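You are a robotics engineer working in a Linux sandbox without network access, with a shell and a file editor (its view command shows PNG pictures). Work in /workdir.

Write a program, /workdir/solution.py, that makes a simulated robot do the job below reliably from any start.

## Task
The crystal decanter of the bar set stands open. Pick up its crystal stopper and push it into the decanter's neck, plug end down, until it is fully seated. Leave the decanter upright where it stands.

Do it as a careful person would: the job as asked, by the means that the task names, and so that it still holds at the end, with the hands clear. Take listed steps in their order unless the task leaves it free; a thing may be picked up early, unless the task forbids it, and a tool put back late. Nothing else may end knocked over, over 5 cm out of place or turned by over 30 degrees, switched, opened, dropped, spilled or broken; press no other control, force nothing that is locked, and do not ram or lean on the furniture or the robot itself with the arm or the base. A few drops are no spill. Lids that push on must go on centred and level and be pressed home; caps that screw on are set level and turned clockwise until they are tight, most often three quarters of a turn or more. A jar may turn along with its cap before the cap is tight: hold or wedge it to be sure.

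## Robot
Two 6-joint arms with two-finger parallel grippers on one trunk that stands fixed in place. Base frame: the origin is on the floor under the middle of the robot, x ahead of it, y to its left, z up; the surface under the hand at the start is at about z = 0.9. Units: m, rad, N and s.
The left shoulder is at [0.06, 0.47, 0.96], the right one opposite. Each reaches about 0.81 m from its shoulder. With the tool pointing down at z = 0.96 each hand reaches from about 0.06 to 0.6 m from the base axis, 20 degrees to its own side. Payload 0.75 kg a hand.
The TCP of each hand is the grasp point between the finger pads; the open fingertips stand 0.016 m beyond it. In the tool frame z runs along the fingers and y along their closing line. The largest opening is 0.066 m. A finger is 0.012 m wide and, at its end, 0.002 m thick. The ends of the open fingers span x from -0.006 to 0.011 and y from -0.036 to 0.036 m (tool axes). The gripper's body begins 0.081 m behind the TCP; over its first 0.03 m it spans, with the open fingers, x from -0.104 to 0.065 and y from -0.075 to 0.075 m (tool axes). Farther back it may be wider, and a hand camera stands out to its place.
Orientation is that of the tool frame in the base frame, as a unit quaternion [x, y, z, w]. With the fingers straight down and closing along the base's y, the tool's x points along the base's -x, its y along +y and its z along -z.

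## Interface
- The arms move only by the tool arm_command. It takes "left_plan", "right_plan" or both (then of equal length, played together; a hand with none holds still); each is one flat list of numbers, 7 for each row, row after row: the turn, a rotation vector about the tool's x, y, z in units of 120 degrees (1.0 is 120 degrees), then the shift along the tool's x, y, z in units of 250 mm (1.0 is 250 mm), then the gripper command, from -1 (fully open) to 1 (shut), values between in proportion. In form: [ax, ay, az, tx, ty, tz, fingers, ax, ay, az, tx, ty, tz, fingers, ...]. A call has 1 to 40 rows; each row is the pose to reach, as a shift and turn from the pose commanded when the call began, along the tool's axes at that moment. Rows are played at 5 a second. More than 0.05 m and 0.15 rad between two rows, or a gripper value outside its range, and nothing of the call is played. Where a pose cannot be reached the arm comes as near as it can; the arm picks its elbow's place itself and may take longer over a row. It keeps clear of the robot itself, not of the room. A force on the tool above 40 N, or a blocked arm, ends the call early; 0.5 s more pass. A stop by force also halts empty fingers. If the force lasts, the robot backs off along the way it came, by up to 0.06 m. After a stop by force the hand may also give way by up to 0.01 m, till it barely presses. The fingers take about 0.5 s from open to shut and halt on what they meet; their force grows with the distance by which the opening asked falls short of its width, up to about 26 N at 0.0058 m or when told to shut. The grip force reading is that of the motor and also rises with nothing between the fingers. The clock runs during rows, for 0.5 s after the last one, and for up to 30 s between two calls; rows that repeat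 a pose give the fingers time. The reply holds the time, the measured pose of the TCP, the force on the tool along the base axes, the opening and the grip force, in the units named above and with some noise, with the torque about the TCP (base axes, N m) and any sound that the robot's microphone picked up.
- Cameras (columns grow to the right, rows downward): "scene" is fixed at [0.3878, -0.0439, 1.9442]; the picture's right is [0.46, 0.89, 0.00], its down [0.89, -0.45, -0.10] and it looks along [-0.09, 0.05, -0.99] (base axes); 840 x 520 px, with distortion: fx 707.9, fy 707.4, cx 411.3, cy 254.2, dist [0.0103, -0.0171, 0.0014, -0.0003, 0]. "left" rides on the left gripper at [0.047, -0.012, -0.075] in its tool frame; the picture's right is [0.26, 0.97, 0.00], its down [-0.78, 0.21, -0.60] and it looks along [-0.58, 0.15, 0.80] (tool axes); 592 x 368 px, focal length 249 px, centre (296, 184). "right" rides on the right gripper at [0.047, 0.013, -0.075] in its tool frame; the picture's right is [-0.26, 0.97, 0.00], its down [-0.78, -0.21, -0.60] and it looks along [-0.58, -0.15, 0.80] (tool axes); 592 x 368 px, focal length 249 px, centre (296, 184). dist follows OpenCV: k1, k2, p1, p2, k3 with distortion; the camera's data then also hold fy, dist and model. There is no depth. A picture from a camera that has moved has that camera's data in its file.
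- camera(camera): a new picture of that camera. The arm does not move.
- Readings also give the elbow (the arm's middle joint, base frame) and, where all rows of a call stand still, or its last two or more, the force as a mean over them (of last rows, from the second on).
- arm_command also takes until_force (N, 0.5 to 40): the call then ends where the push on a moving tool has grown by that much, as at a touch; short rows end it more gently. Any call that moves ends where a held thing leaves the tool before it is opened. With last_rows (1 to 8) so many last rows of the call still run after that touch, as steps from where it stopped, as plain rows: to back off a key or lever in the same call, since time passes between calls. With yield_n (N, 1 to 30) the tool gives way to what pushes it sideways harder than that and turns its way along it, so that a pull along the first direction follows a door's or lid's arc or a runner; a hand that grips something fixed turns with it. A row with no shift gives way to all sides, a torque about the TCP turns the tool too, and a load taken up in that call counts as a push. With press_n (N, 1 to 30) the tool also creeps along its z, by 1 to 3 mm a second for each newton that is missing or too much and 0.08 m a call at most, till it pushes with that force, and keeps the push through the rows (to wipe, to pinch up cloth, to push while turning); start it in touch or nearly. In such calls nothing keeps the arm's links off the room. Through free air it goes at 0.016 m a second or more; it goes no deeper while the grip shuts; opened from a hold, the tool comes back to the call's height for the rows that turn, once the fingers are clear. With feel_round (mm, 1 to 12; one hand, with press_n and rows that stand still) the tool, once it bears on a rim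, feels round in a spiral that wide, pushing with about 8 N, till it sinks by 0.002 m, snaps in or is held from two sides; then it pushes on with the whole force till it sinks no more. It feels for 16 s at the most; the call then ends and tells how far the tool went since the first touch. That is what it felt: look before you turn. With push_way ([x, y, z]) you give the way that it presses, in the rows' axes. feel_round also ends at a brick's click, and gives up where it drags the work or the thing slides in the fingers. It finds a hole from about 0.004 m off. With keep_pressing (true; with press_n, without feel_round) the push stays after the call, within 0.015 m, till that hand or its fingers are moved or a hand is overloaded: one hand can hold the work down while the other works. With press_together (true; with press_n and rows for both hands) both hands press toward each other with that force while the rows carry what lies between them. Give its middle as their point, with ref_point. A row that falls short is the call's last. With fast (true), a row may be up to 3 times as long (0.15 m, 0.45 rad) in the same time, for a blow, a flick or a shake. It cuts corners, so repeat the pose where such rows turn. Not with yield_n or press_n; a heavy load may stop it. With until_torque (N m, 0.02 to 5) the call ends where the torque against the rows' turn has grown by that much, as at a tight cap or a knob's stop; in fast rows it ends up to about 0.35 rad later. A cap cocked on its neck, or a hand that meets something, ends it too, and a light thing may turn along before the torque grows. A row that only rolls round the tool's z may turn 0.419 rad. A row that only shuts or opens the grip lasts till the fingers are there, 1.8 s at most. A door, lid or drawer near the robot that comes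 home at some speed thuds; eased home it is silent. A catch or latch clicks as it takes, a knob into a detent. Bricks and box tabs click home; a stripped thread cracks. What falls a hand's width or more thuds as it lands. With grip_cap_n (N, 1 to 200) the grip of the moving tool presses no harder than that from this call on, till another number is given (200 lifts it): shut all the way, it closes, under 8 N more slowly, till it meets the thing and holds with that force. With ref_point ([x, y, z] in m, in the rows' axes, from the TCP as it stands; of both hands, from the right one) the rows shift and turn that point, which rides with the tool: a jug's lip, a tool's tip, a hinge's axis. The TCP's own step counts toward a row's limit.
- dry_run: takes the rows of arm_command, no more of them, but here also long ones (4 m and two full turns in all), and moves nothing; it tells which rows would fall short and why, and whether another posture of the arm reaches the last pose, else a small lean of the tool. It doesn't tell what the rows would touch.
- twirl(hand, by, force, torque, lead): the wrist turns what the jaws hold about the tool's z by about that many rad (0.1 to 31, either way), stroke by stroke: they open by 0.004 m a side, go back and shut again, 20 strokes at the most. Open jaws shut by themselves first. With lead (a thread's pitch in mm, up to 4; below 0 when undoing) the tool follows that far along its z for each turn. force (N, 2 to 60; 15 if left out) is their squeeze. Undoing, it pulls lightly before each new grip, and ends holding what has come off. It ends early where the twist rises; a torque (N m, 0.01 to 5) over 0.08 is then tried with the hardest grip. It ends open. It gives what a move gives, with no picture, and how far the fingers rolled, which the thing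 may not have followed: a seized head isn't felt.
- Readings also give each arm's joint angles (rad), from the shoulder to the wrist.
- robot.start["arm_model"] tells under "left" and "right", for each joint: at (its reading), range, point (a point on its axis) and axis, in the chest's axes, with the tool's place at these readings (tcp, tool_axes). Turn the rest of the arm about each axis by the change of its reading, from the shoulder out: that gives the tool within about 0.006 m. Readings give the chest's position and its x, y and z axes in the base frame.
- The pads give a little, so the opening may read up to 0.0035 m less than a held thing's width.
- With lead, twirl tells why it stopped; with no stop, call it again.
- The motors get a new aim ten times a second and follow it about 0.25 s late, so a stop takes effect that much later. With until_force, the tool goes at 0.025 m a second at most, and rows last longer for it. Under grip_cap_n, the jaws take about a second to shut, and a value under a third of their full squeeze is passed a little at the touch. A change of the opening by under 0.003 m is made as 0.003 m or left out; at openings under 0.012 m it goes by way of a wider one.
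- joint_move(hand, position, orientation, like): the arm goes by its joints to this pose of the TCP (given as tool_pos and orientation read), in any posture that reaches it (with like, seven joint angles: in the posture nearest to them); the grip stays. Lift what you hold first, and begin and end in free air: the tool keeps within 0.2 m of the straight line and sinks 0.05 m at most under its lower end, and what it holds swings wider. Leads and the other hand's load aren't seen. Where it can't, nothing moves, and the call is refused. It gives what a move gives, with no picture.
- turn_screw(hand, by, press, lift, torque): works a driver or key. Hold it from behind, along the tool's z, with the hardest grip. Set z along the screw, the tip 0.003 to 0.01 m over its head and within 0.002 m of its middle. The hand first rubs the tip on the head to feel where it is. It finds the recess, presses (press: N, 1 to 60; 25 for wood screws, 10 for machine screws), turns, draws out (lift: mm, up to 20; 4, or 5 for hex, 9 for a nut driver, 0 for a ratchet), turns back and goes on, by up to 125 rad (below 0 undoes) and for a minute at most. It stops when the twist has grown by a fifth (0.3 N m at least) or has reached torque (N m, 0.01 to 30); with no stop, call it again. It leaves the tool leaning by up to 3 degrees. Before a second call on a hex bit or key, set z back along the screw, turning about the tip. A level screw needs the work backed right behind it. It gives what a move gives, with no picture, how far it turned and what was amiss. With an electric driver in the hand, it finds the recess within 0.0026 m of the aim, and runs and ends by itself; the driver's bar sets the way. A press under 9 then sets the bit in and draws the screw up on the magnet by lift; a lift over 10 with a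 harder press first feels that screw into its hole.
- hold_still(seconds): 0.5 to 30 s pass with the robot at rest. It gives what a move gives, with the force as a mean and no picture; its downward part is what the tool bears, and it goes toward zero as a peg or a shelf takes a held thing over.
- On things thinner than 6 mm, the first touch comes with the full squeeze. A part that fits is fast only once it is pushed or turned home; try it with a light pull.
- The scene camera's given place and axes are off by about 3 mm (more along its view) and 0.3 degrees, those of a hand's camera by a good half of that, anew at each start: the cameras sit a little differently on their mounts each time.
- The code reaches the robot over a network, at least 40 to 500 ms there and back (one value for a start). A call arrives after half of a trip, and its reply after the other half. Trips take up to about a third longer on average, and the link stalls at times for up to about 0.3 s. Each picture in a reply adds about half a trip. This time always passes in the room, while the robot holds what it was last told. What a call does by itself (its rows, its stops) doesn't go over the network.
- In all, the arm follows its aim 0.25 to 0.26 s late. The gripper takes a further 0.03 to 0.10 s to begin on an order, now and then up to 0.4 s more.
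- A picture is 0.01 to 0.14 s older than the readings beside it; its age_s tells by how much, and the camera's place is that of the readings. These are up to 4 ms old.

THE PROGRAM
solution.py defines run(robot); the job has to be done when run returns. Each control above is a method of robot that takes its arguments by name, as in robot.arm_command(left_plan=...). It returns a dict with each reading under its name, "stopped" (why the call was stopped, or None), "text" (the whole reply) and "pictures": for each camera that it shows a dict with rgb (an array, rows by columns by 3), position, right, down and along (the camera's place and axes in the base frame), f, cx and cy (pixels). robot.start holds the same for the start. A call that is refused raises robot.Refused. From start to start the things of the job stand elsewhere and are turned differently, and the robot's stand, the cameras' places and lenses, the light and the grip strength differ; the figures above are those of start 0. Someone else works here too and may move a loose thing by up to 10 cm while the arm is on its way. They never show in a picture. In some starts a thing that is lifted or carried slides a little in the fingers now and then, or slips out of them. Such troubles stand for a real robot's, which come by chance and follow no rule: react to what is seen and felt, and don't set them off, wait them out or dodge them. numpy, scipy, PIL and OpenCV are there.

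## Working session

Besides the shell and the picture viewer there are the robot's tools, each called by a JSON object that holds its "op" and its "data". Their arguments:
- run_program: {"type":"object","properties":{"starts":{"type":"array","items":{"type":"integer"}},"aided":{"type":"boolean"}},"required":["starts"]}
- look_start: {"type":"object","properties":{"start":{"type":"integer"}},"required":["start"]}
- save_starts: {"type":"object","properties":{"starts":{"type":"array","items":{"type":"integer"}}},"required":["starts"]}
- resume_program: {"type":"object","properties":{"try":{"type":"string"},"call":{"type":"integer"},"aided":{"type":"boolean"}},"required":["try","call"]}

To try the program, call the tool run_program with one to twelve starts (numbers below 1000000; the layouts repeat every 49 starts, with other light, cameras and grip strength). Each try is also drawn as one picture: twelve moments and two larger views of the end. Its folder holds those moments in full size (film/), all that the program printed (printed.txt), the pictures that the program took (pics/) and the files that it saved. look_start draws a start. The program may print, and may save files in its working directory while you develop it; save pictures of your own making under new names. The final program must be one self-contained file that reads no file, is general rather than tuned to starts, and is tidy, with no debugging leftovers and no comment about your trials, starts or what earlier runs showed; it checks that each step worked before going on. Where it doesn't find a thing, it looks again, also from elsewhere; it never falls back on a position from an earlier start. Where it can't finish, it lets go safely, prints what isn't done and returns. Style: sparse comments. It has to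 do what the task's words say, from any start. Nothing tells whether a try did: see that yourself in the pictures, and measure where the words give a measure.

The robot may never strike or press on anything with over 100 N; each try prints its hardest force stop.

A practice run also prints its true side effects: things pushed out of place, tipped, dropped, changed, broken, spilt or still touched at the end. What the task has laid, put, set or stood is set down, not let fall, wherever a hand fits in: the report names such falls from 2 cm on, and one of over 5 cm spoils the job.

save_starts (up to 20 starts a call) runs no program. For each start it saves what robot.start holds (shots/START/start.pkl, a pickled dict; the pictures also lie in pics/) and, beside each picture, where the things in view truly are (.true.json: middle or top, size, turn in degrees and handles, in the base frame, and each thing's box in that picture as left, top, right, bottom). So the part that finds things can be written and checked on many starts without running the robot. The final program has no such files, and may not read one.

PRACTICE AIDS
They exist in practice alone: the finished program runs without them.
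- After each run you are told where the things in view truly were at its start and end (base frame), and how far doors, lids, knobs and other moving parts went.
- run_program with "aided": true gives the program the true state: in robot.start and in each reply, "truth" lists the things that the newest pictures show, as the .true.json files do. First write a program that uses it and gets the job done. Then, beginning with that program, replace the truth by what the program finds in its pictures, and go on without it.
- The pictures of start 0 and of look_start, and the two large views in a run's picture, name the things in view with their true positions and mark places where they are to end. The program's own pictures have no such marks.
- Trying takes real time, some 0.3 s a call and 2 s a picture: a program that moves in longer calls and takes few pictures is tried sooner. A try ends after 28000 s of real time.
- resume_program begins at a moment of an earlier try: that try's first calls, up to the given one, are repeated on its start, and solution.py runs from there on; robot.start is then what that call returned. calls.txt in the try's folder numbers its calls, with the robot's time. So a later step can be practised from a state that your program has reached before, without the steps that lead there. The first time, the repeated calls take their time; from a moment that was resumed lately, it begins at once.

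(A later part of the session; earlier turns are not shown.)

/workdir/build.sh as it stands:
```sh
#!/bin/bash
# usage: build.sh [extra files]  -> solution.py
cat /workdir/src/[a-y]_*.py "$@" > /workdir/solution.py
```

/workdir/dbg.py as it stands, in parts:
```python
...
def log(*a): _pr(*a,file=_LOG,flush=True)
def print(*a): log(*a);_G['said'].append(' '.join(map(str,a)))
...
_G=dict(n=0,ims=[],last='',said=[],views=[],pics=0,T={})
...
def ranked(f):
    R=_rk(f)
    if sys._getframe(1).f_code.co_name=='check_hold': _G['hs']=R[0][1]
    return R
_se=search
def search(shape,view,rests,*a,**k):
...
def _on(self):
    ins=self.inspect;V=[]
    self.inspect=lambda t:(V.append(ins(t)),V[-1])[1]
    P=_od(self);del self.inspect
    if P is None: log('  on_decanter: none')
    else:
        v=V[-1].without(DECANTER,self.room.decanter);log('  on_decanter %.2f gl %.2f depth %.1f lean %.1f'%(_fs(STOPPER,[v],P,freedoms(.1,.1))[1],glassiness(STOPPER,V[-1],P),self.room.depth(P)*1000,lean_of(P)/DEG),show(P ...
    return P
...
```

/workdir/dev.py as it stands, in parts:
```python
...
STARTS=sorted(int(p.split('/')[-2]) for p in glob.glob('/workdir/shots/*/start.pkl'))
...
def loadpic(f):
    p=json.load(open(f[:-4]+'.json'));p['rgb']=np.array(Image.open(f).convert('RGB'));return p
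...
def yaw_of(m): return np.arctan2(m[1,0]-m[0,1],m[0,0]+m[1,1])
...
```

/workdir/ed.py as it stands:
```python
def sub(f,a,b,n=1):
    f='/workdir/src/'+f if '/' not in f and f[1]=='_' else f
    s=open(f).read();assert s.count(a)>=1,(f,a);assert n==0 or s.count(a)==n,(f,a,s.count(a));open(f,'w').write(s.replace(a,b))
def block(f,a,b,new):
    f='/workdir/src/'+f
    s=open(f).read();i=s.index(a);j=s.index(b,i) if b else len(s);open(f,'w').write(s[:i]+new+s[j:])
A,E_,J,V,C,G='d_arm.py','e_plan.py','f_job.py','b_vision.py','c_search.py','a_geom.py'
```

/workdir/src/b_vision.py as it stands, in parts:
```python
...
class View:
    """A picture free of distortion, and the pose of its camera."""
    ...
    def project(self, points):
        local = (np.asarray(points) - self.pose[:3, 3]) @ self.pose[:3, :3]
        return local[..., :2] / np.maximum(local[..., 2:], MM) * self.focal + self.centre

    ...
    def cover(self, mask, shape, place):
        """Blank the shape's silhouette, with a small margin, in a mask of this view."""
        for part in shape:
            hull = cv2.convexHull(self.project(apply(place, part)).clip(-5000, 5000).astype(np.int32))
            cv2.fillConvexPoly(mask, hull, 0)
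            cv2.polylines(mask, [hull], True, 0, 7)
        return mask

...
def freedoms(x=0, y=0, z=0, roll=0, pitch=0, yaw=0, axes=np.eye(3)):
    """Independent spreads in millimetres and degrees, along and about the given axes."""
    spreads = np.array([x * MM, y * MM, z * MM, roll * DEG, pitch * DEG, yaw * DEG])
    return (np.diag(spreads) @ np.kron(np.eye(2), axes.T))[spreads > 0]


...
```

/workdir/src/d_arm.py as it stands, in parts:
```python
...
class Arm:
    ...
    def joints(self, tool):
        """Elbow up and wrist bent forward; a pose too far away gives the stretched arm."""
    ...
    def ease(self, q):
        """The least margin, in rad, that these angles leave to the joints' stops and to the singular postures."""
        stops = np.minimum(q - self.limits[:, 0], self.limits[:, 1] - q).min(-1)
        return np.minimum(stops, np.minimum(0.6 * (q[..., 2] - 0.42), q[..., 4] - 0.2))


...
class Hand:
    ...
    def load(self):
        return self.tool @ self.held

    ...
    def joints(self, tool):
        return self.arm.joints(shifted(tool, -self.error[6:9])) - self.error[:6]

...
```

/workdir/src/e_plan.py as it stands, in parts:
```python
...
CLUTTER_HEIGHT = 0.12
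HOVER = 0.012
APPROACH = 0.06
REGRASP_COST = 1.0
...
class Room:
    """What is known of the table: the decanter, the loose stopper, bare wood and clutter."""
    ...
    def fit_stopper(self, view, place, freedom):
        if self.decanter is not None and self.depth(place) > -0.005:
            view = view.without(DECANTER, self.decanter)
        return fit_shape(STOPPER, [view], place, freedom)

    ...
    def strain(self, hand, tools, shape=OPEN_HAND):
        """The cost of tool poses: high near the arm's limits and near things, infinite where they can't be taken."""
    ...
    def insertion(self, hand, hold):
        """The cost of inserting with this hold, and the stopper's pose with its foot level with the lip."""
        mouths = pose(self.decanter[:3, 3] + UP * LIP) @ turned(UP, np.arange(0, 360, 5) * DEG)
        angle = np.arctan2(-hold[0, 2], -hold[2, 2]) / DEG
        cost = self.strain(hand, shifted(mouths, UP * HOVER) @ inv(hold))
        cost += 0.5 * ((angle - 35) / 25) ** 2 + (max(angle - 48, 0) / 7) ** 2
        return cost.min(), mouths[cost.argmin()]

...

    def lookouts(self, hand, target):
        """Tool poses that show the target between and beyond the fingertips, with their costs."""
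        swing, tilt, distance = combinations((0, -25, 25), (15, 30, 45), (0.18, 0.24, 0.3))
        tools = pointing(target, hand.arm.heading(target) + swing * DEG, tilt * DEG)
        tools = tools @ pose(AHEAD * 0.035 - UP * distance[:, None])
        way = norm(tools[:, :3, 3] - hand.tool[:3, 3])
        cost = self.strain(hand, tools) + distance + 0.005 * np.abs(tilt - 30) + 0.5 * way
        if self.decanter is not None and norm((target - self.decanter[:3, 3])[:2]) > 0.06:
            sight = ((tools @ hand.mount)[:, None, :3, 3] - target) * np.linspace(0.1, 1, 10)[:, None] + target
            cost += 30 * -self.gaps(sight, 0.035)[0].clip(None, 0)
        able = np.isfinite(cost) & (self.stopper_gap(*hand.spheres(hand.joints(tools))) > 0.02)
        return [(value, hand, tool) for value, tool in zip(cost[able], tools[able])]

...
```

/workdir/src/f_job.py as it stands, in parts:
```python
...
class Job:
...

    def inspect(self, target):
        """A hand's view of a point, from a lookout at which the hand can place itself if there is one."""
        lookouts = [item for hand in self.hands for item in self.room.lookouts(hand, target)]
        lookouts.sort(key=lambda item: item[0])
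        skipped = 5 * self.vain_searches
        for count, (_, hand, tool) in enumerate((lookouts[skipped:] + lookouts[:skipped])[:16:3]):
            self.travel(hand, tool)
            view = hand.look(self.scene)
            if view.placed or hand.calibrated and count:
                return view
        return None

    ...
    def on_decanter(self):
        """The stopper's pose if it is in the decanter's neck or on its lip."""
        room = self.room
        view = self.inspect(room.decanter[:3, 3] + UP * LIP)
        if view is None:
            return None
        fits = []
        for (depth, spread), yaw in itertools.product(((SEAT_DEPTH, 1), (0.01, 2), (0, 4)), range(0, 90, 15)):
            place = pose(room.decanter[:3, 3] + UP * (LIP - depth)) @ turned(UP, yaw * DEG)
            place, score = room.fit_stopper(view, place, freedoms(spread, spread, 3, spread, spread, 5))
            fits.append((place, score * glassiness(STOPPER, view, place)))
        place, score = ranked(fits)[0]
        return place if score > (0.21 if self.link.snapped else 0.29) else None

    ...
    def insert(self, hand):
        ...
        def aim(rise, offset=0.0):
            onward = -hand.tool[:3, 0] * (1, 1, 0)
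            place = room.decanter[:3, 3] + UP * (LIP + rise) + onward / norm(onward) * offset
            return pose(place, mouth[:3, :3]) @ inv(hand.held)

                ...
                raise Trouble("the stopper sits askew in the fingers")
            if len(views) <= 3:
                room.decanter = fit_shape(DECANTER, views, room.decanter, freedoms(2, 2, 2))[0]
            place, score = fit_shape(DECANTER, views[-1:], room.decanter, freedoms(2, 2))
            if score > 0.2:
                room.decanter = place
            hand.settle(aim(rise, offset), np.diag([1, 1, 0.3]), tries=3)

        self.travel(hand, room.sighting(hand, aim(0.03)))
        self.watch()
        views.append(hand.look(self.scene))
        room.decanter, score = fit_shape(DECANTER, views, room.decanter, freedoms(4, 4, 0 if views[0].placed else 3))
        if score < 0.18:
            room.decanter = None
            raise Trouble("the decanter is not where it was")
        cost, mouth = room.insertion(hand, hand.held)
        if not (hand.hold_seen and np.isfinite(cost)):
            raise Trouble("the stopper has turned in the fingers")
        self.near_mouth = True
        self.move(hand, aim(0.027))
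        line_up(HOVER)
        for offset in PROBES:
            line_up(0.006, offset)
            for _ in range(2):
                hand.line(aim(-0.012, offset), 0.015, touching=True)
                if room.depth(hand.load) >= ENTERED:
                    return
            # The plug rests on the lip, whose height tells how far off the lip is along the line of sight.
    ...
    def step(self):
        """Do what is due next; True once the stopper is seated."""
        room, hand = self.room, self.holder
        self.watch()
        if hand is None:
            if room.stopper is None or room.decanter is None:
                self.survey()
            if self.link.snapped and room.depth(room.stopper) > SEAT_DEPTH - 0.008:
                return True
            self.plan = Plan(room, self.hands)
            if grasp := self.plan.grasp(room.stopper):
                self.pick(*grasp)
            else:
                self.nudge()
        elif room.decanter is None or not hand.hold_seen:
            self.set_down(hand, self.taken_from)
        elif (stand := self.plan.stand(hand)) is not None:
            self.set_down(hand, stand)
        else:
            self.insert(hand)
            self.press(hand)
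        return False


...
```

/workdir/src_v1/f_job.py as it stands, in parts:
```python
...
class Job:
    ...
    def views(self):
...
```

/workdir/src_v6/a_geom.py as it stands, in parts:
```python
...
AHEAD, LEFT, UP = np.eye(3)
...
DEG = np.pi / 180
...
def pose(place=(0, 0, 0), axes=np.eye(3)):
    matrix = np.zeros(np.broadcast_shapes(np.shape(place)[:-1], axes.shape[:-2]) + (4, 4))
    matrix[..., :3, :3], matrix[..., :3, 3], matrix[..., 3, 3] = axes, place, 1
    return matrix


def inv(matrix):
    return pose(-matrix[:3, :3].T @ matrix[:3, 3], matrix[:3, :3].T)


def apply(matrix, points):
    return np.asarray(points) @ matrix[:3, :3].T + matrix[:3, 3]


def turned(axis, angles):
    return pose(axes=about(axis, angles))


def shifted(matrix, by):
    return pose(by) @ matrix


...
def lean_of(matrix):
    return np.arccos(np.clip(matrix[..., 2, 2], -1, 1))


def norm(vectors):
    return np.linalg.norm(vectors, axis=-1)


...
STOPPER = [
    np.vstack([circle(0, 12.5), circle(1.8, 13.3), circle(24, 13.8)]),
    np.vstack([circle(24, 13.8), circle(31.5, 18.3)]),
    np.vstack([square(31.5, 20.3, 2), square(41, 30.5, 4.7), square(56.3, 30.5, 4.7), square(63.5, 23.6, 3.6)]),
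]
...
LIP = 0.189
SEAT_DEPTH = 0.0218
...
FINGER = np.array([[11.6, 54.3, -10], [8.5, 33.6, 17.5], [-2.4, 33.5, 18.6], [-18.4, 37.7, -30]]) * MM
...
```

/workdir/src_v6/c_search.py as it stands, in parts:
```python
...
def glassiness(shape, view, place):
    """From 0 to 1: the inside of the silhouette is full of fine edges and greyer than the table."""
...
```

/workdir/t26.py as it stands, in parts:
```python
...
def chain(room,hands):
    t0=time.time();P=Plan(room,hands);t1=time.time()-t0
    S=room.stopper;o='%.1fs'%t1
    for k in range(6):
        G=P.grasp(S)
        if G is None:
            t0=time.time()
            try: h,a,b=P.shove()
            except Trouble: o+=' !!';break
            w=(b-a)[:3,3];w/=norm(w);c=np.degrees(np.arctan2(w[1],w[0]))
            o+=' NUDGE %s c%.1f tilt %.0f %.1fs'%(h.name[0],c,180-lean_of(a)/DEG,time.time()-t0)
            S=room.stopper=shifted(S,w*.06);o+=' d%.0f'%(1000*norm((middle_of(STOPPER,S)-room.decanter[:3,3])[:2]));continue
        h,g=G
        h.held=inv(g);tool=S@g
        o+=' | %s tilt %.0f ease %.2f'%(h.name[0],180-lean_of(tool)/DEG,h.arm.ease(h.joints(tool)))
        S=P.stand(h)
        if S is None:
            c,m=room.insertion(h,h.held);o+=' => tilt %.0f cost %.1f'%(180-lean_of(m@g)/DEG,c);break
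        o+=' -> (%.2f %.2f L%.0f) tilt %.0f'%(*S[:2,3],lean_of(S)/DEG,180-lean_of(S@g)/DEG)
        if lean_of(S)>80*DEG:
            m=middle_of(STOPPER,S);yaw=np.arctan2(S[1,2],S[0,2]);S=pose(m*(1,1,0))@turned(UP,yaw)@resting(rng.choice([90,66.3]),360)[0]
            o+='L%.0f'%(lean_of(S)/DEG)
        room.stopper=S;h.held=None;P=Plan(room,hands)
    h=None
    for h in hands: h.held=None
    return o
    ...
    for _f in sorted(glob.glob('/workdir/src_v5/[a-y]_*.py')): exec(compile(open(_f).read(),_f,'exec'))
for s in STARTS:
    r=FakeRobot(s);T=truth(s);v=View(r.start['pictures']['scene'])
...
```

View /workdir/pics/a.jpg

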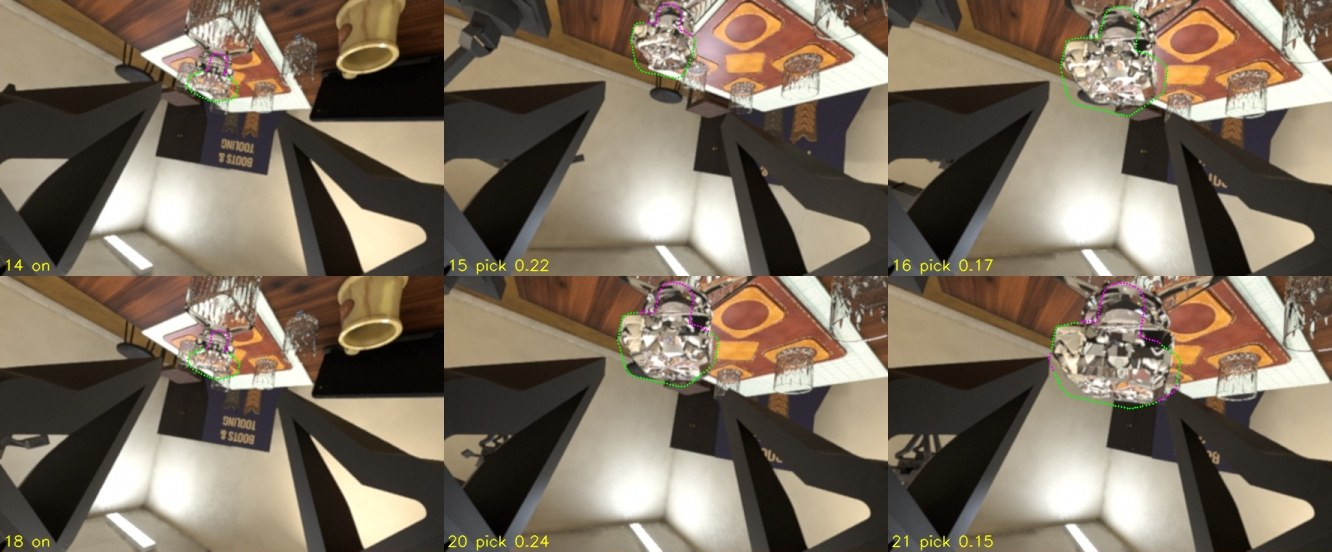

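```bash
cd /workdir && cat > t34.py <<'E'
from dev import *
import sys
def mk(w,F):
    v=View(loadpic(F[w['pic']-1]));v.pose=w['pose']
    for side in (1,-1):
        ends=v.project(apply(w['tool'],(FINGER+LEFT*(w['width']/2-0.034))*(1,side,1)));ends[[0,3]]+=8*(ends[[0,3]]-ends[[1,2]])
        cv2.fillPoly(v.clear,[ends.astype(np.int32)],0);cv2.polylines(v.clear,[ends.astype(np.int32)],True,0,9)
    if w['held'] is not None: v.cover(v.clear,STOPPER,w['tool']@w['held'])
    return v
if __name__=='__main__':
  d='runs/042_start204'
  V=pickle.load(open(d+'/views.pkl','rb'));F=[f for f in sorted(glob.glob(d+'/pics/*.png')) if '/000_' not in f]
  n=0
  for w in V:
    t=w['truth'].get('crystal stopper')
    if not t or t['centre'][2]<1.05 or w['held'] is not None or w['decanter'] is None: continue
    n+=1
    if n>26: break
    v=mk(w,F);r=Room();r.decanter=w['decanter'];o=''
    for depth,sp in ((SEAT_DEPTH,2),(0.01,2),(0,4)):
        fits=[]
        for yaw in range(0,90,15):
            P,s=r.fit_stopper(v,pose(r.decanter[:3,3]+UP*(LIP-depth))@turned(UP,yaw*DEG),freedoms(sp,sp,3,sp,sp,5));fits.append((P,s*glassiness(STOPPER,v,P)))
        P,s=ranked(fits)[0];o+=' | %.2f d%5.1f y%3.0f'%(s,(r.decanter[2,3]+LIP-P[2,3])*1000,yaw_of(P)/DEG%90)
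    print(w['pic'],w['who'][:4],w['hand'][0],int(w['placed']),'dist %.2f'%norm(w['tool'][:3,3]-r.decanter[:3,3]-UP*(LIP+.027)),'true z %.3f y %d'%(t['centre'][2],t['yaw']%90),o,flush=True)
E
python t34.py
```

```text
14 insp l 0 dist 0.17 true z 1.099 y 45  | 0.32 d 21.4 y 43 | 0.19 d 14.7 y 33 | 0.15 d  1.5 y 14
15 insp l 0 dist 0.23 true z 1.099 y 45  | 0.26 d 22.6 y 43 | 0.24 d 10.9 y  2 | 0.26 d  7.3 y 13
18 pick l 0 dist 0.16 true z 1.099 y 45  | 0.33 d 22.3 y 52 | 0.23 d 13.6 y 86 | 0.20 d -2.9 y 12
19 pick l 0 dist 0.07 true z 1.099 y 45  | 0.33 d 20.9 y 46 | 0.26 d 17.9 y 32 | 0.12 d  1.4 y 45
23 insp l 0 dist 0.17 true z 1.099 y 45  | 0.33 d 20.6 y 44 | 0.30 d 19.3 y 44 | 0.15 d  4.4 y 75
24 insp l 0 dist 0.23 true z 1.099 y 45  | 0.24 d 21.9 y 44 | 0.24 d 10.0 y 11 | 0.26 d  7.1 y 13
26 pick l 0 dist 0.16 true z 1.099 y 45  | 0.30 d 20.1 y 46 | 0.29 d 18.0 y 44 | 0.18 d -4.4 y 31
27 pick l 0 dist 0.07 true z 1.099 y 45  | 0.35 d 20.3 y 46 | 0.35 d 19.9 y 45 | 0.16 d  5.4 y 25
28 pick l 0 dist 0.04 true z 1.099 y 45  | 0.34 d 20.6 y 45 | 0.35 d 20.4 y 45 | 0.13 d  2.7 y 45
32 insp l 0 dist 0.17 true z 1.099 y 45  | 0.33 d 20.9 y 44 | 0.31 d 19.6 y 44 | 0.16 d  4.8 y 75
33 insp l 0 dist 0.23 true z 1.099 y 45  | 0.20 d 17.2 y 46 | 0.23 d 10.7 y 11 | 0.20 d  1.1 y 16
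35 pick l 0 dist 0.15 true z 1.099 y 45  | 0.34 d 20.4 y 47 | 0.34 d 19.9 y 46 | 0.13 d  5.7 y 32
39 insp l 0 dist 0.17 true z 1.099 y 45  | 0.34 d 20.6 y 44 | 0.30 d 19.4 y 44 | 0.15 d  4.7 y 76
40 insp l 0 dist 0.23 true z 1.099 y 45  | 0.24 d 22.1 y 44 | 0.24 d 10.4 y 11 | 0.26 d  7.2 y 13
42 pick l 1 dist 0.16 true z 1.099 y 45  | 0.42 d 20.8 y 46 | 0.40 d 17.1 y 45 | 0.25 d  8.1 y 39
46 insp l 0 dist 0.17 true z 1.099 y 45  | 0.33 d 21.1 y 44 | 0.22 d 17.5 y 31 | 0.15 d -0.8 y 43
47 insp l 0 dist 0.23 true z 1.099 y 45  | 0.23 d 22.2 y 44 | 0.22 d 10.7 y 12 | 0.24 d  7.3 y 13
49 pick l 1 dist 0.16 true z 1.099 y 45  | 0.41 d 21.0 y 46 | 0.40 d 17.3 y 46 | 0.26 d  8.5 y 39
53 insp l 0 dist 0.17 true z 1.099 y 45  | 0.35 d 20.8 y 44 | 0.31 d 19.6 y 44 | 0.14 d  1.6 y 32
54 insp l 0 dist 0.23 true z 1.099 y 45  | 0.24 d 21.5 y 44 | 0.24 d  9.7 y 12 | 0.20 d  1.7 y  2
56 pick l 0 dist 0.15 true z 1.099 y 45  | 0.34 d 19.7 y 47 | 0.35 d 19.2 y 47 | 0.11 d  5.5 y 30
57 pick l 0 dist 0.06 true z 1.099 y 45  | 0.33 d 21.9 y 54 | 0.09 d 13.6 y 15 | 0.07 d -1.2 y 75
58 pick l 0 dist 0.03 true z 1.091 y 60  | 0.35 d 28.9 y 61 | 0.08 d  8.8 y 76 | 0.05 d  1.8 y 30
62 insp l 0 dist 0.17 true z 1.091 y 62  | 0.23 d 26.0 y 77 | 0.15 d 12.3 y 47 | 0.16 d  3.4 y 60
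63 insp l 0 dist 0.23 true z 1.091 y 62  | 0.25 d 26.6 y 63 | 0.23 d 11.7 y 43 | 0.24 d  6.8 y 13
64 insp l 1 dist 0.14 true z 1.091 y 62  | 0.41 d 27.3 y 61 | 0.13 d 12.4 y 17 | 0.10 d -0.3 y 29
```

```bash
cd /workdir && cp -r src src_v7 && cat > /tmp/e.py <<'E'
from ed import *
sub(A,'''        """The least margin, in rad, that these angles leave to the joints' stops and to the singular postures."""
''','''        """The least margin, in rad, to the joints' stops and the singular postures, where friction reads as force."""
''')
sub(A,'0.6 * (q[..., 2] - 0.42)','q[..., 2] - 0.75')
sub(E_,'''    def lookouts(self, hand, target):''','''    def lookouts(self, hand, target, nearest):''')
sub(E_,'''(15, 30, 45), (0.18, 0.24, 0.3))''','''(15, 30, 45), nearest * np.array([1, 4 / 3, 5 / 3]))''')
sub(J,'def inspect(self, target):','def inspect(self, target, nearest=0.18):')
sub(J,'self.room.lookouts(hand, target)','self.room.lookouts(hand, target, nearest)')
sub(J,'''        view = self.inspect(room.decanter[:3, 3] + UP * LIP)
''','''        view = self.inspect(room.decanter[:3, 3] + UP * (LIP + 0.015), nearest=0.1)
''')
sub(J,'''        fits = []
        for (depth, spread), yaw in itertools.product(((SEAT_DEPTH, 1), (0.01, 2), (0, 4)), range(0, 90, 15)):
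''','''        fits, depths = [], [(SEAT_DEPTH, 2)] if self.link.snapped else [(SEAT_DEPTH + 0.005, 2), (0.01, 2), (0, 4)]
        for (depth, spread), yaw in itertools.product(depths, range(0, 90, 15)):
''')
sub(J,'room.depth(room.stopper) > SEAT_DEPTH - 0.008:\n                return True','room.depth(room.stopper) > SEAT_DEPTH / 2:\n                return True')
sub('/workdir/dbg.py','self.inspect=lambda t:(V.append(ins(t)),V[-1])[1]','self.inspect=lambda t,**k:(V.append(ins(t,**k)),V[-1])[1]')
sub('/workdir/dbg.py',"if P is None: log('  on_decanter: none')","if P is None: log('  on_decanter: none %.2f'%_G.get('os',-1))")
sub('/workdir/dbg.py',"    return R\n_se=","    if sys._getframe(1).f_code.co_name=='on_decanter': _G['os']=R[0][1]\n    return R\n_se=")
sub('/workdir/t26.py','src_v5','src_v7')
sub('/workdir/t26.py',"' => tilt %.0f cost %.1f'%(180-lean_of(m@g)/DEG,c)","' => tilt %.0f cost %.1f elbow %.2f'%(180-lean_of(m@g)/DEG,c,h.joints(shifted(m,UP*.012)@g)[2])")
sub('/workdir/t26.py',"for s in STARTS:","for s in sorted({s%49:s for s in STARTS[::-1]}.values()):")
E
PYTHONPATH=. python /tmp/e.py; (python t26.py old > /tmp/old.txt &  python t26.py new > /tmp/new.txt; wait); paste -d'\n' /tmp/old.txt /tmp/new.txt | sed -E 's/ ease [0-9.]+//g; s/tilt /t/g; s/ \([^)]*\)//' | paste - - | awk -F'\t' '{print $1 "   >>>   " $2}' | cut -c1-170
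```

```text
0  | r t35 => t35 cost 0.2 elbow 1.20   >>>   0  | l t25 -> t25 | r t40 => t40 cost 0.2 elbow 1.31
1  | l t50 => t50 cost 0.6 elbow 0.99   >>>   1  | l t50 => t50 cost 0.9 elbow 0.99
2  | l t30 -> t30 | r t45 => t45 cost 0.3 elbow 1.30   >>>   2  | l t30 -> t30 | r t45 => t45 cost 0.3 elbow 1.30
3  | l t50 => t50 cost 0.6 elbow 0.96   >>>   3  | l t50 => t50 cost 1.1 elbow 0.96
4  | l t45 => t45 cost 0.4 elbow 0.98   >>>   4  | l t50 => t50 cost 0.5 elbow 1.12
5  | l t45 => t45 cost 0.3 elbow 1.07   >>>   5  | l t45 => t45 cost 0.4 elbow 1.07
6  | l t35 => t35 cost 0.5 elbow 0.87   >>>   6  | l t25 -> t25 | l t45 => t45 cost 0.3 elbow 1.16
7  | l t25 -> t25 | r t40 => t40 cost 0.2 elbow 1.27   >>>   7  | l t30 -> t30 | r t45 => t45 cost 0.2 elbow 1.38
8  | l t40 => t40 cost 0.5 elbow 0.85   >>>   8  | l t45 => t45 cost 0.6 elbow 1.01
9  | l t45 => t45 cost 0.3 elbow 1.12   >>>   9  | l t50 => t50 cost 0.5 elbow 1.24
10  | l t50 => t50 cost 0.8 elbow 0.84   >>>   10  | l t55 => t55 cost 1.9 elbow 0.99
11  | l t30 -> t30 | r t45 => t45 cost 0.3 elbow 1.26   >>>   11  | l t30 -> t30 | r t50 => t50 cost 0.4 elbow 1.36
12  | l t50 => t50 cost 1.2 elbow 0.76   >>>   12  | l t55 => t55 cost 2.6 elbow 0.93
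13  | l t50 => t50 cost 0.7 elbow 0.87   >>>   13  | l t55 => t55 cost 1.8 elbow 1.02
14  | l t50 => t50 cost 0.6 elbow 0.95   >>>   14  | l t50 => t50 cost 1.2 elbow 0.95
15  | l t45 => t45 cost 0.3 elbow 1.08   >>>   15  | l t45 => t45 cost 0.4 elbow 1.08
16  | l t30 -> t30 | r t40 => t40 cost 0.2 elbow 1.28   >>>   16  | l t25 -> t25 | r t40 => t40 cost 0.2 elbow 1.28
17  | l t30 => t30 cost 0.3 elbow 1.09   >>>   17  | l t30 => t30 cost 0.3 elbow 1.09
18  | l t45 => t45 cost 0.4 elbow 0.95   >>>   18  | l t50 => t50 cost 0.6 elbow 1.09
19  | l t50 => t50 cost 1.7 elbow 0.71   >>>   19  | l t25 -> t25 | r t45 => t45 cost 0.2 elbow 1.48
20  | l t40 => t40 cost 0.4 elbow 0.92   >>>   20  | l t45 => t45 cost 0.4 elbow 1.07
21  | l t25 -> t25 | r t40 => t40 cost 0.2 elbow 1.21   >>>   21  | l t25 -> t25 | r t40 => t40 cost 0.2 elbow 1.21
22  | l t25 -> t25 | r t40 => t40 cost 0.2 elbow 1.49   >>>   22  | l t25 -> t25 | r t45 => t45 cost 0.2 elbow 1.53
23  | l t50 => t50 cost 1.2 elbow 0.76   >>>   23  | l t55 => t55 cost 2.6 elbow 0.93
24  | l t25 -> t25 | r t50 => t50 cost 0.4 elbow 1.36   >>>   24  | l t25 -> t25 | r t50 => t50 cost 0.4 elbow 1.35
25  | l t30 -> t30 | r t50 => t50 cost 0.5 elbow 1.11   >>>   25  | l t30 -> t30 | r t50 => t50 cost 0.5 elbow 1.11
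26  | l t45 => t45 cost 0.4 elbow 1.03   >>>   26  | l t50 => t50 cost 0.5 elbow 1.16
27  | l t30 -> t30 | r t40 => t40 cost 0.2 elbow 1.42   >>>   27  | l t30 -> t30 | r t45 => t45 cost 0.2 elbow 1.49
28  | l t50 => t50 cost 1.0 elbow 0.79   >>>   28  | l t55 => t55 cost 2.3 elbow 0.95
29  | l t45 => t45 cost 0.3 elbow 1.16   >>>   29  | l t45 => t45 cost 0.3 elbow 1.16
30  | l t30 -> t30 | r t45 => t45 cost 0.3 elbow 1.31   >>>   30  | l t30 -> t30 | r t50 => t50 cost 0.4 elbow 1.38
31  | l t30 -> t30 | r t40 => t40 cost 0.2 elbow 1.22   >>>   31  | l t30 -> t30 | r t40 => t40 cost 0.2 elbow 1.22
32  | r t50 => t50 cost 0.4 elbow 1.59   >>>   32  | l t30 -> t30 | r t35 => t35 cost 0.2 elbow 1.36
33  | l t25 -> t25 | r t35 => t35 cost 0.2 elbow 1.56   >>>   33  | l t25 -> t25 | r t40 => t40 cost 0.2 elbow 1.62
34  | l t25 -> t25 | r t45 => t45 cost 0.2 elbow 1.53   >>>   34  | l t25 -> t25 | r t45 => t45 cost 0.2 elbow 1.50
35  | l t25 -> t25 | r t40 => t40 cost 0.2 elbow 1.59   >>>   35  | l t25 -> t25 | r t40 => t40 cost 0.2 elbow 1.58
36  | l t25 -> t25 | r t40 => t40 cost 0.2 elbow 1.64   >>>   36  | l t30 -> t30 | r t40 => t40 cost 0.2 elbow 1.61
37  | l t45 => t45 cost 0.4 elbow 0.97   >>>   37  | l t50 => t50 cost 0.5 elbow 1.11
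38  | l t30 -> t30 | r t50 => t50 cost 0.5 elbow 1.09   >>>   38  | l t30 -> t30 | r t50 => t50 cost 0.6 elbow 1.09
39  | l t20 => t20 cost 0.8 elbow 0.81   >>>   39  | l t30 => t30 cost 0.3 elbow 1.11
40  | l t30 -> t30 | r t40 => t40 cost 0.2 elbow 1.57   >>>   40  | l t30 -> t30 | r t45 => t45 cost 0.2 elbow 1.60
41  | l t50 => t50 cost 0.9 elbow 0.81   >>>   41  | l t55 => t55 cost 2.1 elbow 0.97
42  | l t25 -> t25 | r t40 => t40 cost 0.2 elbow 1.45   >>>   42  | l t25 -> t25 | r t40 => t40 cost 0.2 elbow 1.45
43  | l t30 -> t30 | r t40 => t40 cost 0.2 elbow 1.19   >>>   43  | l t30 -> t30 | r t45 => t45 cost 0.3 elbow 1.30
44  | l t30 -> t30 | r t45 => t45 cost 0.2 elbow 1.42   >>>   44  | l t30 -> t30 | r t50 => t50 cost 0.4 elbow 1.46
45  | r t40 => t40 cost 0.2 elbow 1.74   >>>   45  | l t25 -> t25 | r t35 => t35 cost 0.1 elbow 1.66
46  | l t45 => t45 cost 0.4 elbow 1.02   >>>   46  | l t45 => t45 cost 0.5 elbow 1.02
47  | l t25 -> t25 | r t40 => t40 cost 0.2 elbow 1.45   >>>   47  | l t25 -> t25 | r t45 => t45 cost 0.2 elbow 1.52
48  | l t45 => t45 cost 0.4 elbow 0.99   >>>   48  | l t50 => t50 cost 0.5 elbow 1.12
```

```bash
cd /workdir && cat > /tmp/e.py <<'E'
from ed import *
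sub(A,'q[..., 2] - 0.75','2 * (q[..., 2] - 0.75)')
sub(E_,'HOVER = 0.012\n','HOVER, OVERHEAD = 0.012, 0.027\n')
sub(E_,'cost = self.strain(hand, shifted(mouths, UP * HOVER) @ inv(hold))','cost = self.strain(hand, shifted(mouths, UP * OVERHEAD) @ inv(hold))')
sub(J,'aim(0.027)','aim(OVERHEAD)')
sub(J,'aim(0.03)','aim(OVERHEAD)')
E
PYTHONPATH=. python /tmp/e.py; python t26.py new > /tmp/new.txt; paste -d'\n' /tmp/old.txt /tmp/new.txt | sed -E 's/ ease [0-9.]+//g; s/tilt /t/g; s/ \([^)]*\)//' | paste - - | awk -F'\t' '{split($1,a," cost");split($2,b," cost"); if(a[1]!=b[1]) print $1 "   >>>   " $2}' | cut -c1-170
```

```text
0  | r t35 => t35 cost 0.2 elbow 1.20   >>>   0  | l t25 -> t25 | r t35 => t35 cost 0.1 elbow 1.20
2  | l t30 -> t30 | r t45 => t45 cost 0.3 elbow 1.30   >>>   2  | l t30 -> t30 | r t40 => t40 cost 0.1 elbow 1.19
6  | l t35 => t35 cost 0.5 elbow 0.87   >>>   6  | l t15 -> t15 | l t40 => t40 cost 0.2 elbow 1.03
8  | l t40 => t40 cost 0.5 elbow 0.85   >>>   8  | l t45 => t45 cost 0.3 elbow 1.01
10  | l t50 => t50 cost 0.8 elbow 0.84   >>>   10  | l t55 => t55 cost 1.6 elbow 0.99
12  | l t50 => t50 cost 1.2 elbow 0.76   >>>   12  | l t55 => t55 cost 2.2 elbow 0.93
13  | l t50 => t50 cost 0.7 elbow 0.87   >>>   13  | l t55 => t55 cost 1.5 elbow 1.02
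16  | l t30 -> t30 | r t40 => t40 cost 0.2 elbow 1.28   >>>   16  | l t25 -> t25 | r t40 => t40 cost 0.1 elbow 1.27
18  | l t45 => t45 cost 0.4 elbow 0.95   >>>   18  | l t50 => t50 cost 0.4 elbow 1.09
19  | l t50 => t50 cost 1.7 elbow 0.71   >>>   19  | l t25 -> t25 | r t50 => t50 cost 0.4 elbow 1.38
20  | l t40 => t40 cost 0.4 elbow 0.92   >>>   20  | l t45 => t45 cost 0.2 elbow 1.07
23  | l t50 => t50 cost 1.2 elbow 0.76   >>>   23  | l t55 => t55 cost 2.2 elbow 0.93
24  | l t25 -> t25 | r t50 => t50 cost 0.4 elbow 1.36   >>>   24  | l t25 -> t25 | r t45 => t45 cost 0.2 elbow 1.23
28  | l t50 => t50 cost 1.0 elbow 0.79   >>>   28  | l t55 => t55 cost 1.8 elbow 0.95
34  | l t25 -> t25 | r t45 => t45 cost 0.2 elbow 1.53   >>>   34  | l t25 -> t25 | r t50 => t50 cost 0.4 elbow 1.44
35  | l t25 -> t25 | r t40 => t40 cost 0.2 elbow 1.59   >>>   35  | l t25 -> t25 | r t35 => t35 cost 0.1 elbow 1.50
39  | l t20 => t20 cost 0.8 elbow 0.81   >>>   39  | l t15 -> t15 | l t30 => t30 cost 0.1 elbow 1.11
41  | l t50 => t50 cost 0.9 elbow 0.81   >>>   41  | l t55 => t55 cost 1.7 elbow 0.97
42  | l t25 -> t25 | r t40 => t40 cost 0.2 elbow 1.45   >>>   42  | l t25 -> t25 | r t35 => t35 cost 0.1 elbow 1.35
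```

```bash
cd /workdir && ./build.sh dbg.py && python -c "import solution"; rm -f log.txt
```

```text
(no output)
```

{"op": "run_program", "data": {"starts": [224,232,204,255,257,258,268,286,251,284,245,264], "aided": true}}

```text
start 224: the program ran to its end; ended at 210 s after 95 calls; force stops 0; side effects: none; picture: runs/043_start224/film.png
truly, at the start (base frame, m): crystal decanter middle [0.456, -0.03, 0.994], turned 134.0 degrees; crystal stopper middle [0.43, 0.15, 0.932], turned -90.0 degrees
truly, at the end (base frame, m): crystal decanter middle [0.456, -0.03, 0.994], turned 134.0 degrees; sticky notes middle [0.585, 0.355, 0.905], turned -108.0 degrees
truly, parts that move: tablet lid turns from 0 (shut) to 126 (open) degrees: 126.5 at the start, 126.5 to 126.5 on the way, 126.5 at the end
sur; picL; Trouble: the stopper slipped out of the fingers.; sur; picL; setL; picR; insR; v; preR; on_; The stopper is seated. | ([0.456, -0.03, 1.099], 0)

start 232: the program ran to its end; ended at 154 s after 71 calls; force stops 0; side effects: none; picture: runs/043_start232/film.png
truly, at the start (base frame, m): crystal decanter middle [0.317, -0.128, 0.994], turned -179.0 degrees; sticky notes middle [0.535, 0.355, 0.905], turned -108.0 degrees; felt buffing block middle [0.575, 0.465, 0.916], turned -15.0 degrees; crystal stopper middle [0.38, 0.15, 0.932], turned -90.0 degrees
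truly, at the end (base frame, m): crystal decanter middle [0.317, -0.128, 0.994], turned -179.0 degrees; crystal stopper middle [0.317, -0.128, 1.099], turned -25.0 degrees; sticky notes middle [0.535, 0.355, 0.905], turned -108.0 degrees; felt buffing block middle [0.575, 0.465, 0.916], turned -15.0 degrees
truly, parts that move: tablet lid turns from 0 (shut) to 126 (open) degrees: 126.5 at the start, 126.5 to 126.5 on the way, 126.5 at the end
sur; picL; setL; picR; insR; v; preR; on_; The stopper is seated. | ([0.317, -0.128, 1.099], 0)

start 204: the program ran to its end; ended at 96 s after 49 calls; force stops 0; side effects: none; picture: runs/043_start204/film.png
truly, at the start (base frame, m): crystal decanter middle [0.468, 0.046, 0.994], turned -91.0 degrees; crystal stopper middle [0.43, 0.15, 0.932], turned -90.0 degrees; sticky notes middle [0.585, 0.355, 0.905], turned -108.0 degrees
truly, at the end (base frame, m): crystal decanter middle [0.468, 0.046, 0.994], turned -91.0 degrees; sticky notes middle [0.585, 0.355, 0.905], turned -108.0 degrees
truly, parts that move: tablet lid turns from 0 (shut) to 126 (open) degrees: 126.5 at the start, 126.5 to 126.5 on the way, 126.5 at the end
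sur; picL; insL; v; preL; on_; sur; on_; The stopper is seated. | ([0.468, 0.046, 1.099], 0)

start 255: the program ran to its end; ended at 195 s after 97 calls; force stops 1, the hardest at 40 N; side effects: none; picture: runs/043_start255/film.png
truly, at the start (base frame, m): crystal decanter middle [0.378, -0.076, 0.994], turned 175.0 degrees; felt buffing block middle [0.625, 0.415, 0.916], turned -15.0 degrees; sticky notes middle [0.585, 0.305, 0.905], turned -108.0 degrees; crystal stopper middle [0.43, 0.1, 0.932], turned -90.0 degrees
truly, at the end (base frame, m): crystal decanter middle [0.378, -0.076, 0.994], turned 175.0 degrees; crystal stopper middle [0.378, -0.076, 1.099], turned -149.0 degrees
truly, parts that move: tablet lid turns from 0 (shut) to 126 (open) degrees: 126.5 at the start, 126.5 to 126.5 on the way, 126.5 at the end
sur; picL; insL; v; preL; Trouble: the plug did not snap home.; pop; setL; Trouble: the left arm did not get there (stopped in row 11 (left hand): the force on the tool passed its limit at 40 N (the readings are from after the stop); the commanded pose is now the measured one).; setL; sur; on_; picL; insL; v; preL; on_; The stopper is seated. | ([0.378, -0.076, 1.099], 0)

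start 257: the program ran to its end; ended at 138 s after 67 calls; force stops 0; side effects: none; picture: runs/043_start257/film.png
truly, at the start (base frame, m): crystal decanter middle [0.422, -0.058, 0.994], turned 88.0 degrees; crystal stopper middle [0.43, 0.15, 0.932], turned -90.0 degrees
truly, at the end (base frame, m): crystal decanter middle [0.422, -0.058, 0.994], turned 87.0 degrees; crystal stopper middle [0.422, -0.058, 1.099], turned -15.0 degrees
truly, parts that move: tablet lid turns from 0 (shut) to 126 (open) degrees: 126.5 at the start, 126.5 to 126.5 on the way, 126.5 at the end
sur; picL; setL; picR; insR; v; preR; on_; The stopper is seated. | ([0.422, -0.058, 1.099], 0)

start 258: the program ran to its end; ended at 114 s after 48 calls; force stops 0; side effects: none; picture: runs/043_start258/film.png
truly, at the start (base frame, m): crystal decanter middle [0.456, -0.017, 0.994], turned -88.0 degrees; crystal stopper middle [0.43, 0.15, 0.932], turned -90.0 degrees
truly, at the end (base frame, m): crystal decanter middle [0.456, -0.017, 0.994], turned -88.0 degrees; sticky notes middle [0.585, 0.355, 0.905], turned -108.0 degrees
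truly, parts that move: tablet lid turns from 0 (shut) to 126 (open) degrees: 126.5 at the start, 126.5 to 126.5 on the way, 126.5 at the end
sur; picL; insL; v; preL; on_; The stopper is seated. | ([0.456, -0.017, 1.099], 0)

start 268: the program ran to its end; ended at 313 s after 175 calls; force stops 1, the hardest at 40 N; side effects: none; picture: runs/043_start268/film.png
truly, at the start (base frame, m): crystal decanter middle [0.472, -0.02, 0.994], turned 15.0 degrees; crystal stopper middle [0.43, 0.15, 0.932], turned -90.0 degrees; sticky notes middle [0.585, 0.355, 0.905], turned -108.0 degrees
truly, at the end (base frame, m): crystal decanter middle [0.472, -0.02, 0.994], turned 15.0 degrees; sticky notes middle [0.585, 0.355, 0.905], turned -108.0 degrees
truly, parts that move: tablet lid turns from 0 (shut) to 126 (open) degrees: 126.5 at the start, 126.5 to 126.5 on the way, 126.5 at the end
sur; picL; insL; Trouble: the stopper has turned in the fingers.; setL; picR; insR; v; preR; Trouble: the plug did not snap home.; pop; setR; Trouble: the right arm did not get there (stopped in row 11 (right hand): the force on the tool passed its limit at 40 N (the readings are from after the stop); the commanded pose is now the measured one).; setR; sur; on_; picR; insR; v; preR; pop; on_; picR; pop; insR; v; preR; on_; The stopper is seated. | ([0.472, -0.02, 1.099], 0)

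start 286: the program ran to its end; ended at 121 s after 58 calls; force stops 0; side effects: none; picture: runs/043_start286/film.png
truly, at the start (base frame, m): crystal decanter middle [0.462, -0.022, 0.994], turned -8.0 degrees; felt buffing block middle [0.625, 0.415, 0.916], turned -15.0 degrees; sticky notes middle [0.585, 0.305, 0.905], turned -108.0 degrees; crystal stopper middle [0.43, 0.1, 0.932], turned -90.0 degrees
truly, at the end (base frame, m): crystal decanter middle [0.462, -0.022, 0.994], turned -8.0 degrees
truly, parts that move: tablet lid turns from 0 (shut) to 126 (open) degrees: 126.5 at the start, 126.5 to 126.5 on the way, 126.5 at the end
sur; picL; insL; v; preL; on_; The stopper is seated. | ([0.462, -0.022, 1.099], 0)

start 251: the program ran to its end; ended at 100 s after 51 calls; force stops 0; side effects: none; picture: runs/043_start251/film.png
truly, at the start (base frame, m): crystal decanter middle [0.331, -0.024, 0.994], turned -173.0 degrees; crystal stopper middle [0.38, 0.15, 0.932], turned -90.0 degrees; cut glass tumbler middle [0.628, -0.274, 0.958], turned -69.0 degrees
truly, at the end (base frame, m): crystal decanter middle [0.331, -0.024, 0.994], turned -173.0 degrees; sticky notes middle [0.535, 0.355, 0.905], turned -108.0 degrees; felt buffing block middle [0.575, 0.465, 0.916], turned -15.0 degrees
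truly, parts that move: tablet lid turns from 0 (shut) to 126 (open) degrees: 126.5 at the start, 126.5 to 126.5 on the way, 126.5 at the end
sur; picL; insL; v; v; v; preL; on_; The stopper is seated. | ([0.331, -0.024, 1.099], 0)

start 284: the program ran to its end; ended at 85 s after 41 calls; force stops 0; side effects: none; picture: runs/043_start284/film.png
truly, at the start (base frame, m): crystal decanter middle [0.346, 0.053, 0.994], turned 119.0 degrees; crystal stopper middle [0.43, 0.2, 0.932], turned -90.0 degrees
truly, at the end (base frame, m): crystal decanter middle [0.346, 0.053, 0.994], turned 119.0 degrees; crystal stopper middle [0.346, 0.053, 1.099], turned -55.0 degrees; sticky notes middle [0.585, 0.405, 0.905], turned -108.0 degrees
truly, parts that move: tablet lid turns from 0 (shut) to 126 (open) degrees: 126.5 at the start, 126.5 to 126.5 on the way, 126.5 at the end
sur; picL; insL; v; preL; on_; The stopper is seated. | ([0.346, 0.053, 1.099], 0)

start 245: the program ran to its end; ended at 253 s after 127 calls; force stops 0; side effects: none; picture: runs/043_start245/film.png
truly, at the start (base frame, m): crystal decanter middle [0.434, -0.122, 0.994], turned 70.0 degrees; crystal stopper middle [0.38, 0.1, 0.932], turned -90.0 degrees; felt buffing block middle [0.575, 0.415, 0.916], turned -15.0 degrees; sticky notes middle [0.535, 0.305, 0.905], turned -108.0 degrees; granite tooling slab middle [0.605, 0.625, 0.92], turned -90.0 degrees
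truly, at the end (base frame, m): crystal decanter middle [0.434, -0.122, 0.994], turned 70.0 degrees; crystal stopper middle [0.434, -0.122, 1.099], turned -60.0 degrees; felt buffing block middle [0.575, 0.415, 0.916], turned -15.0 degrees; sticky notes middle [0.535, 0.305, 0.905], turned -108.0 degrees
truly, parts that move: tablet lid turns from 0 (shut) to 126 (open) degrees: 126.5 at the start, 126.5 to 126.5 on the way, 126.5 at the end; escape key slides from 0 (shut) to 2 (open) mm: -0 at the start, -0 to -0 on the way, -0 at the end; dim key slides from 0 (shut) to 2 (open) mm: -0 at the start, -0 to -0 on the way, -0 at the end
sur; picL; setL; picR; insR; Trouble: the stopper slipped out of the fingers.; sur; picL; setL; sur; picR; insR; v; preR; on_; The stopper is seated. | ([0.434, -0.122, 1.099], 0)

start 264: the program ran to its end; ended at 133 s after 68 calls; force stops 0; side effects: none; picture: runs/043_start264/film.png
truly, at the start (base frame, m): crystal decanter middle [0.377, -0.092, 0.994], turned -83.0 degrees; crystal stopper middle [0.43, 0.2, 0.932], turned -90.0 degrees; sticky notes middle [0.585, 0.405, 0.905], turned -108.0 degrees; felt buffing block middle [0.625, 0.515, 0.916], turned -15.0 degrees
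truly, at the end (base frame, m): crystal decanter middle [0.377, -0.092, 0.994], turned -83.0 degrees; crystal stopper middle [0.377, -0.092, 1.099], turned -170.0 degrees; sticky notes middle [0.585, 0.405, 0.905], turned -108.0 degrees
truly, parts that move: tablet lid turns from 0 (shut) to 126 (open) degrees: 126.5 at the start, 126.5 to 126.5 on the way, 126.5 at the end
sur; picL; setL; picR; insR; v; preR; on_; The stopper is seated. | ([0.377, -0.092, 1.099], 0)
```

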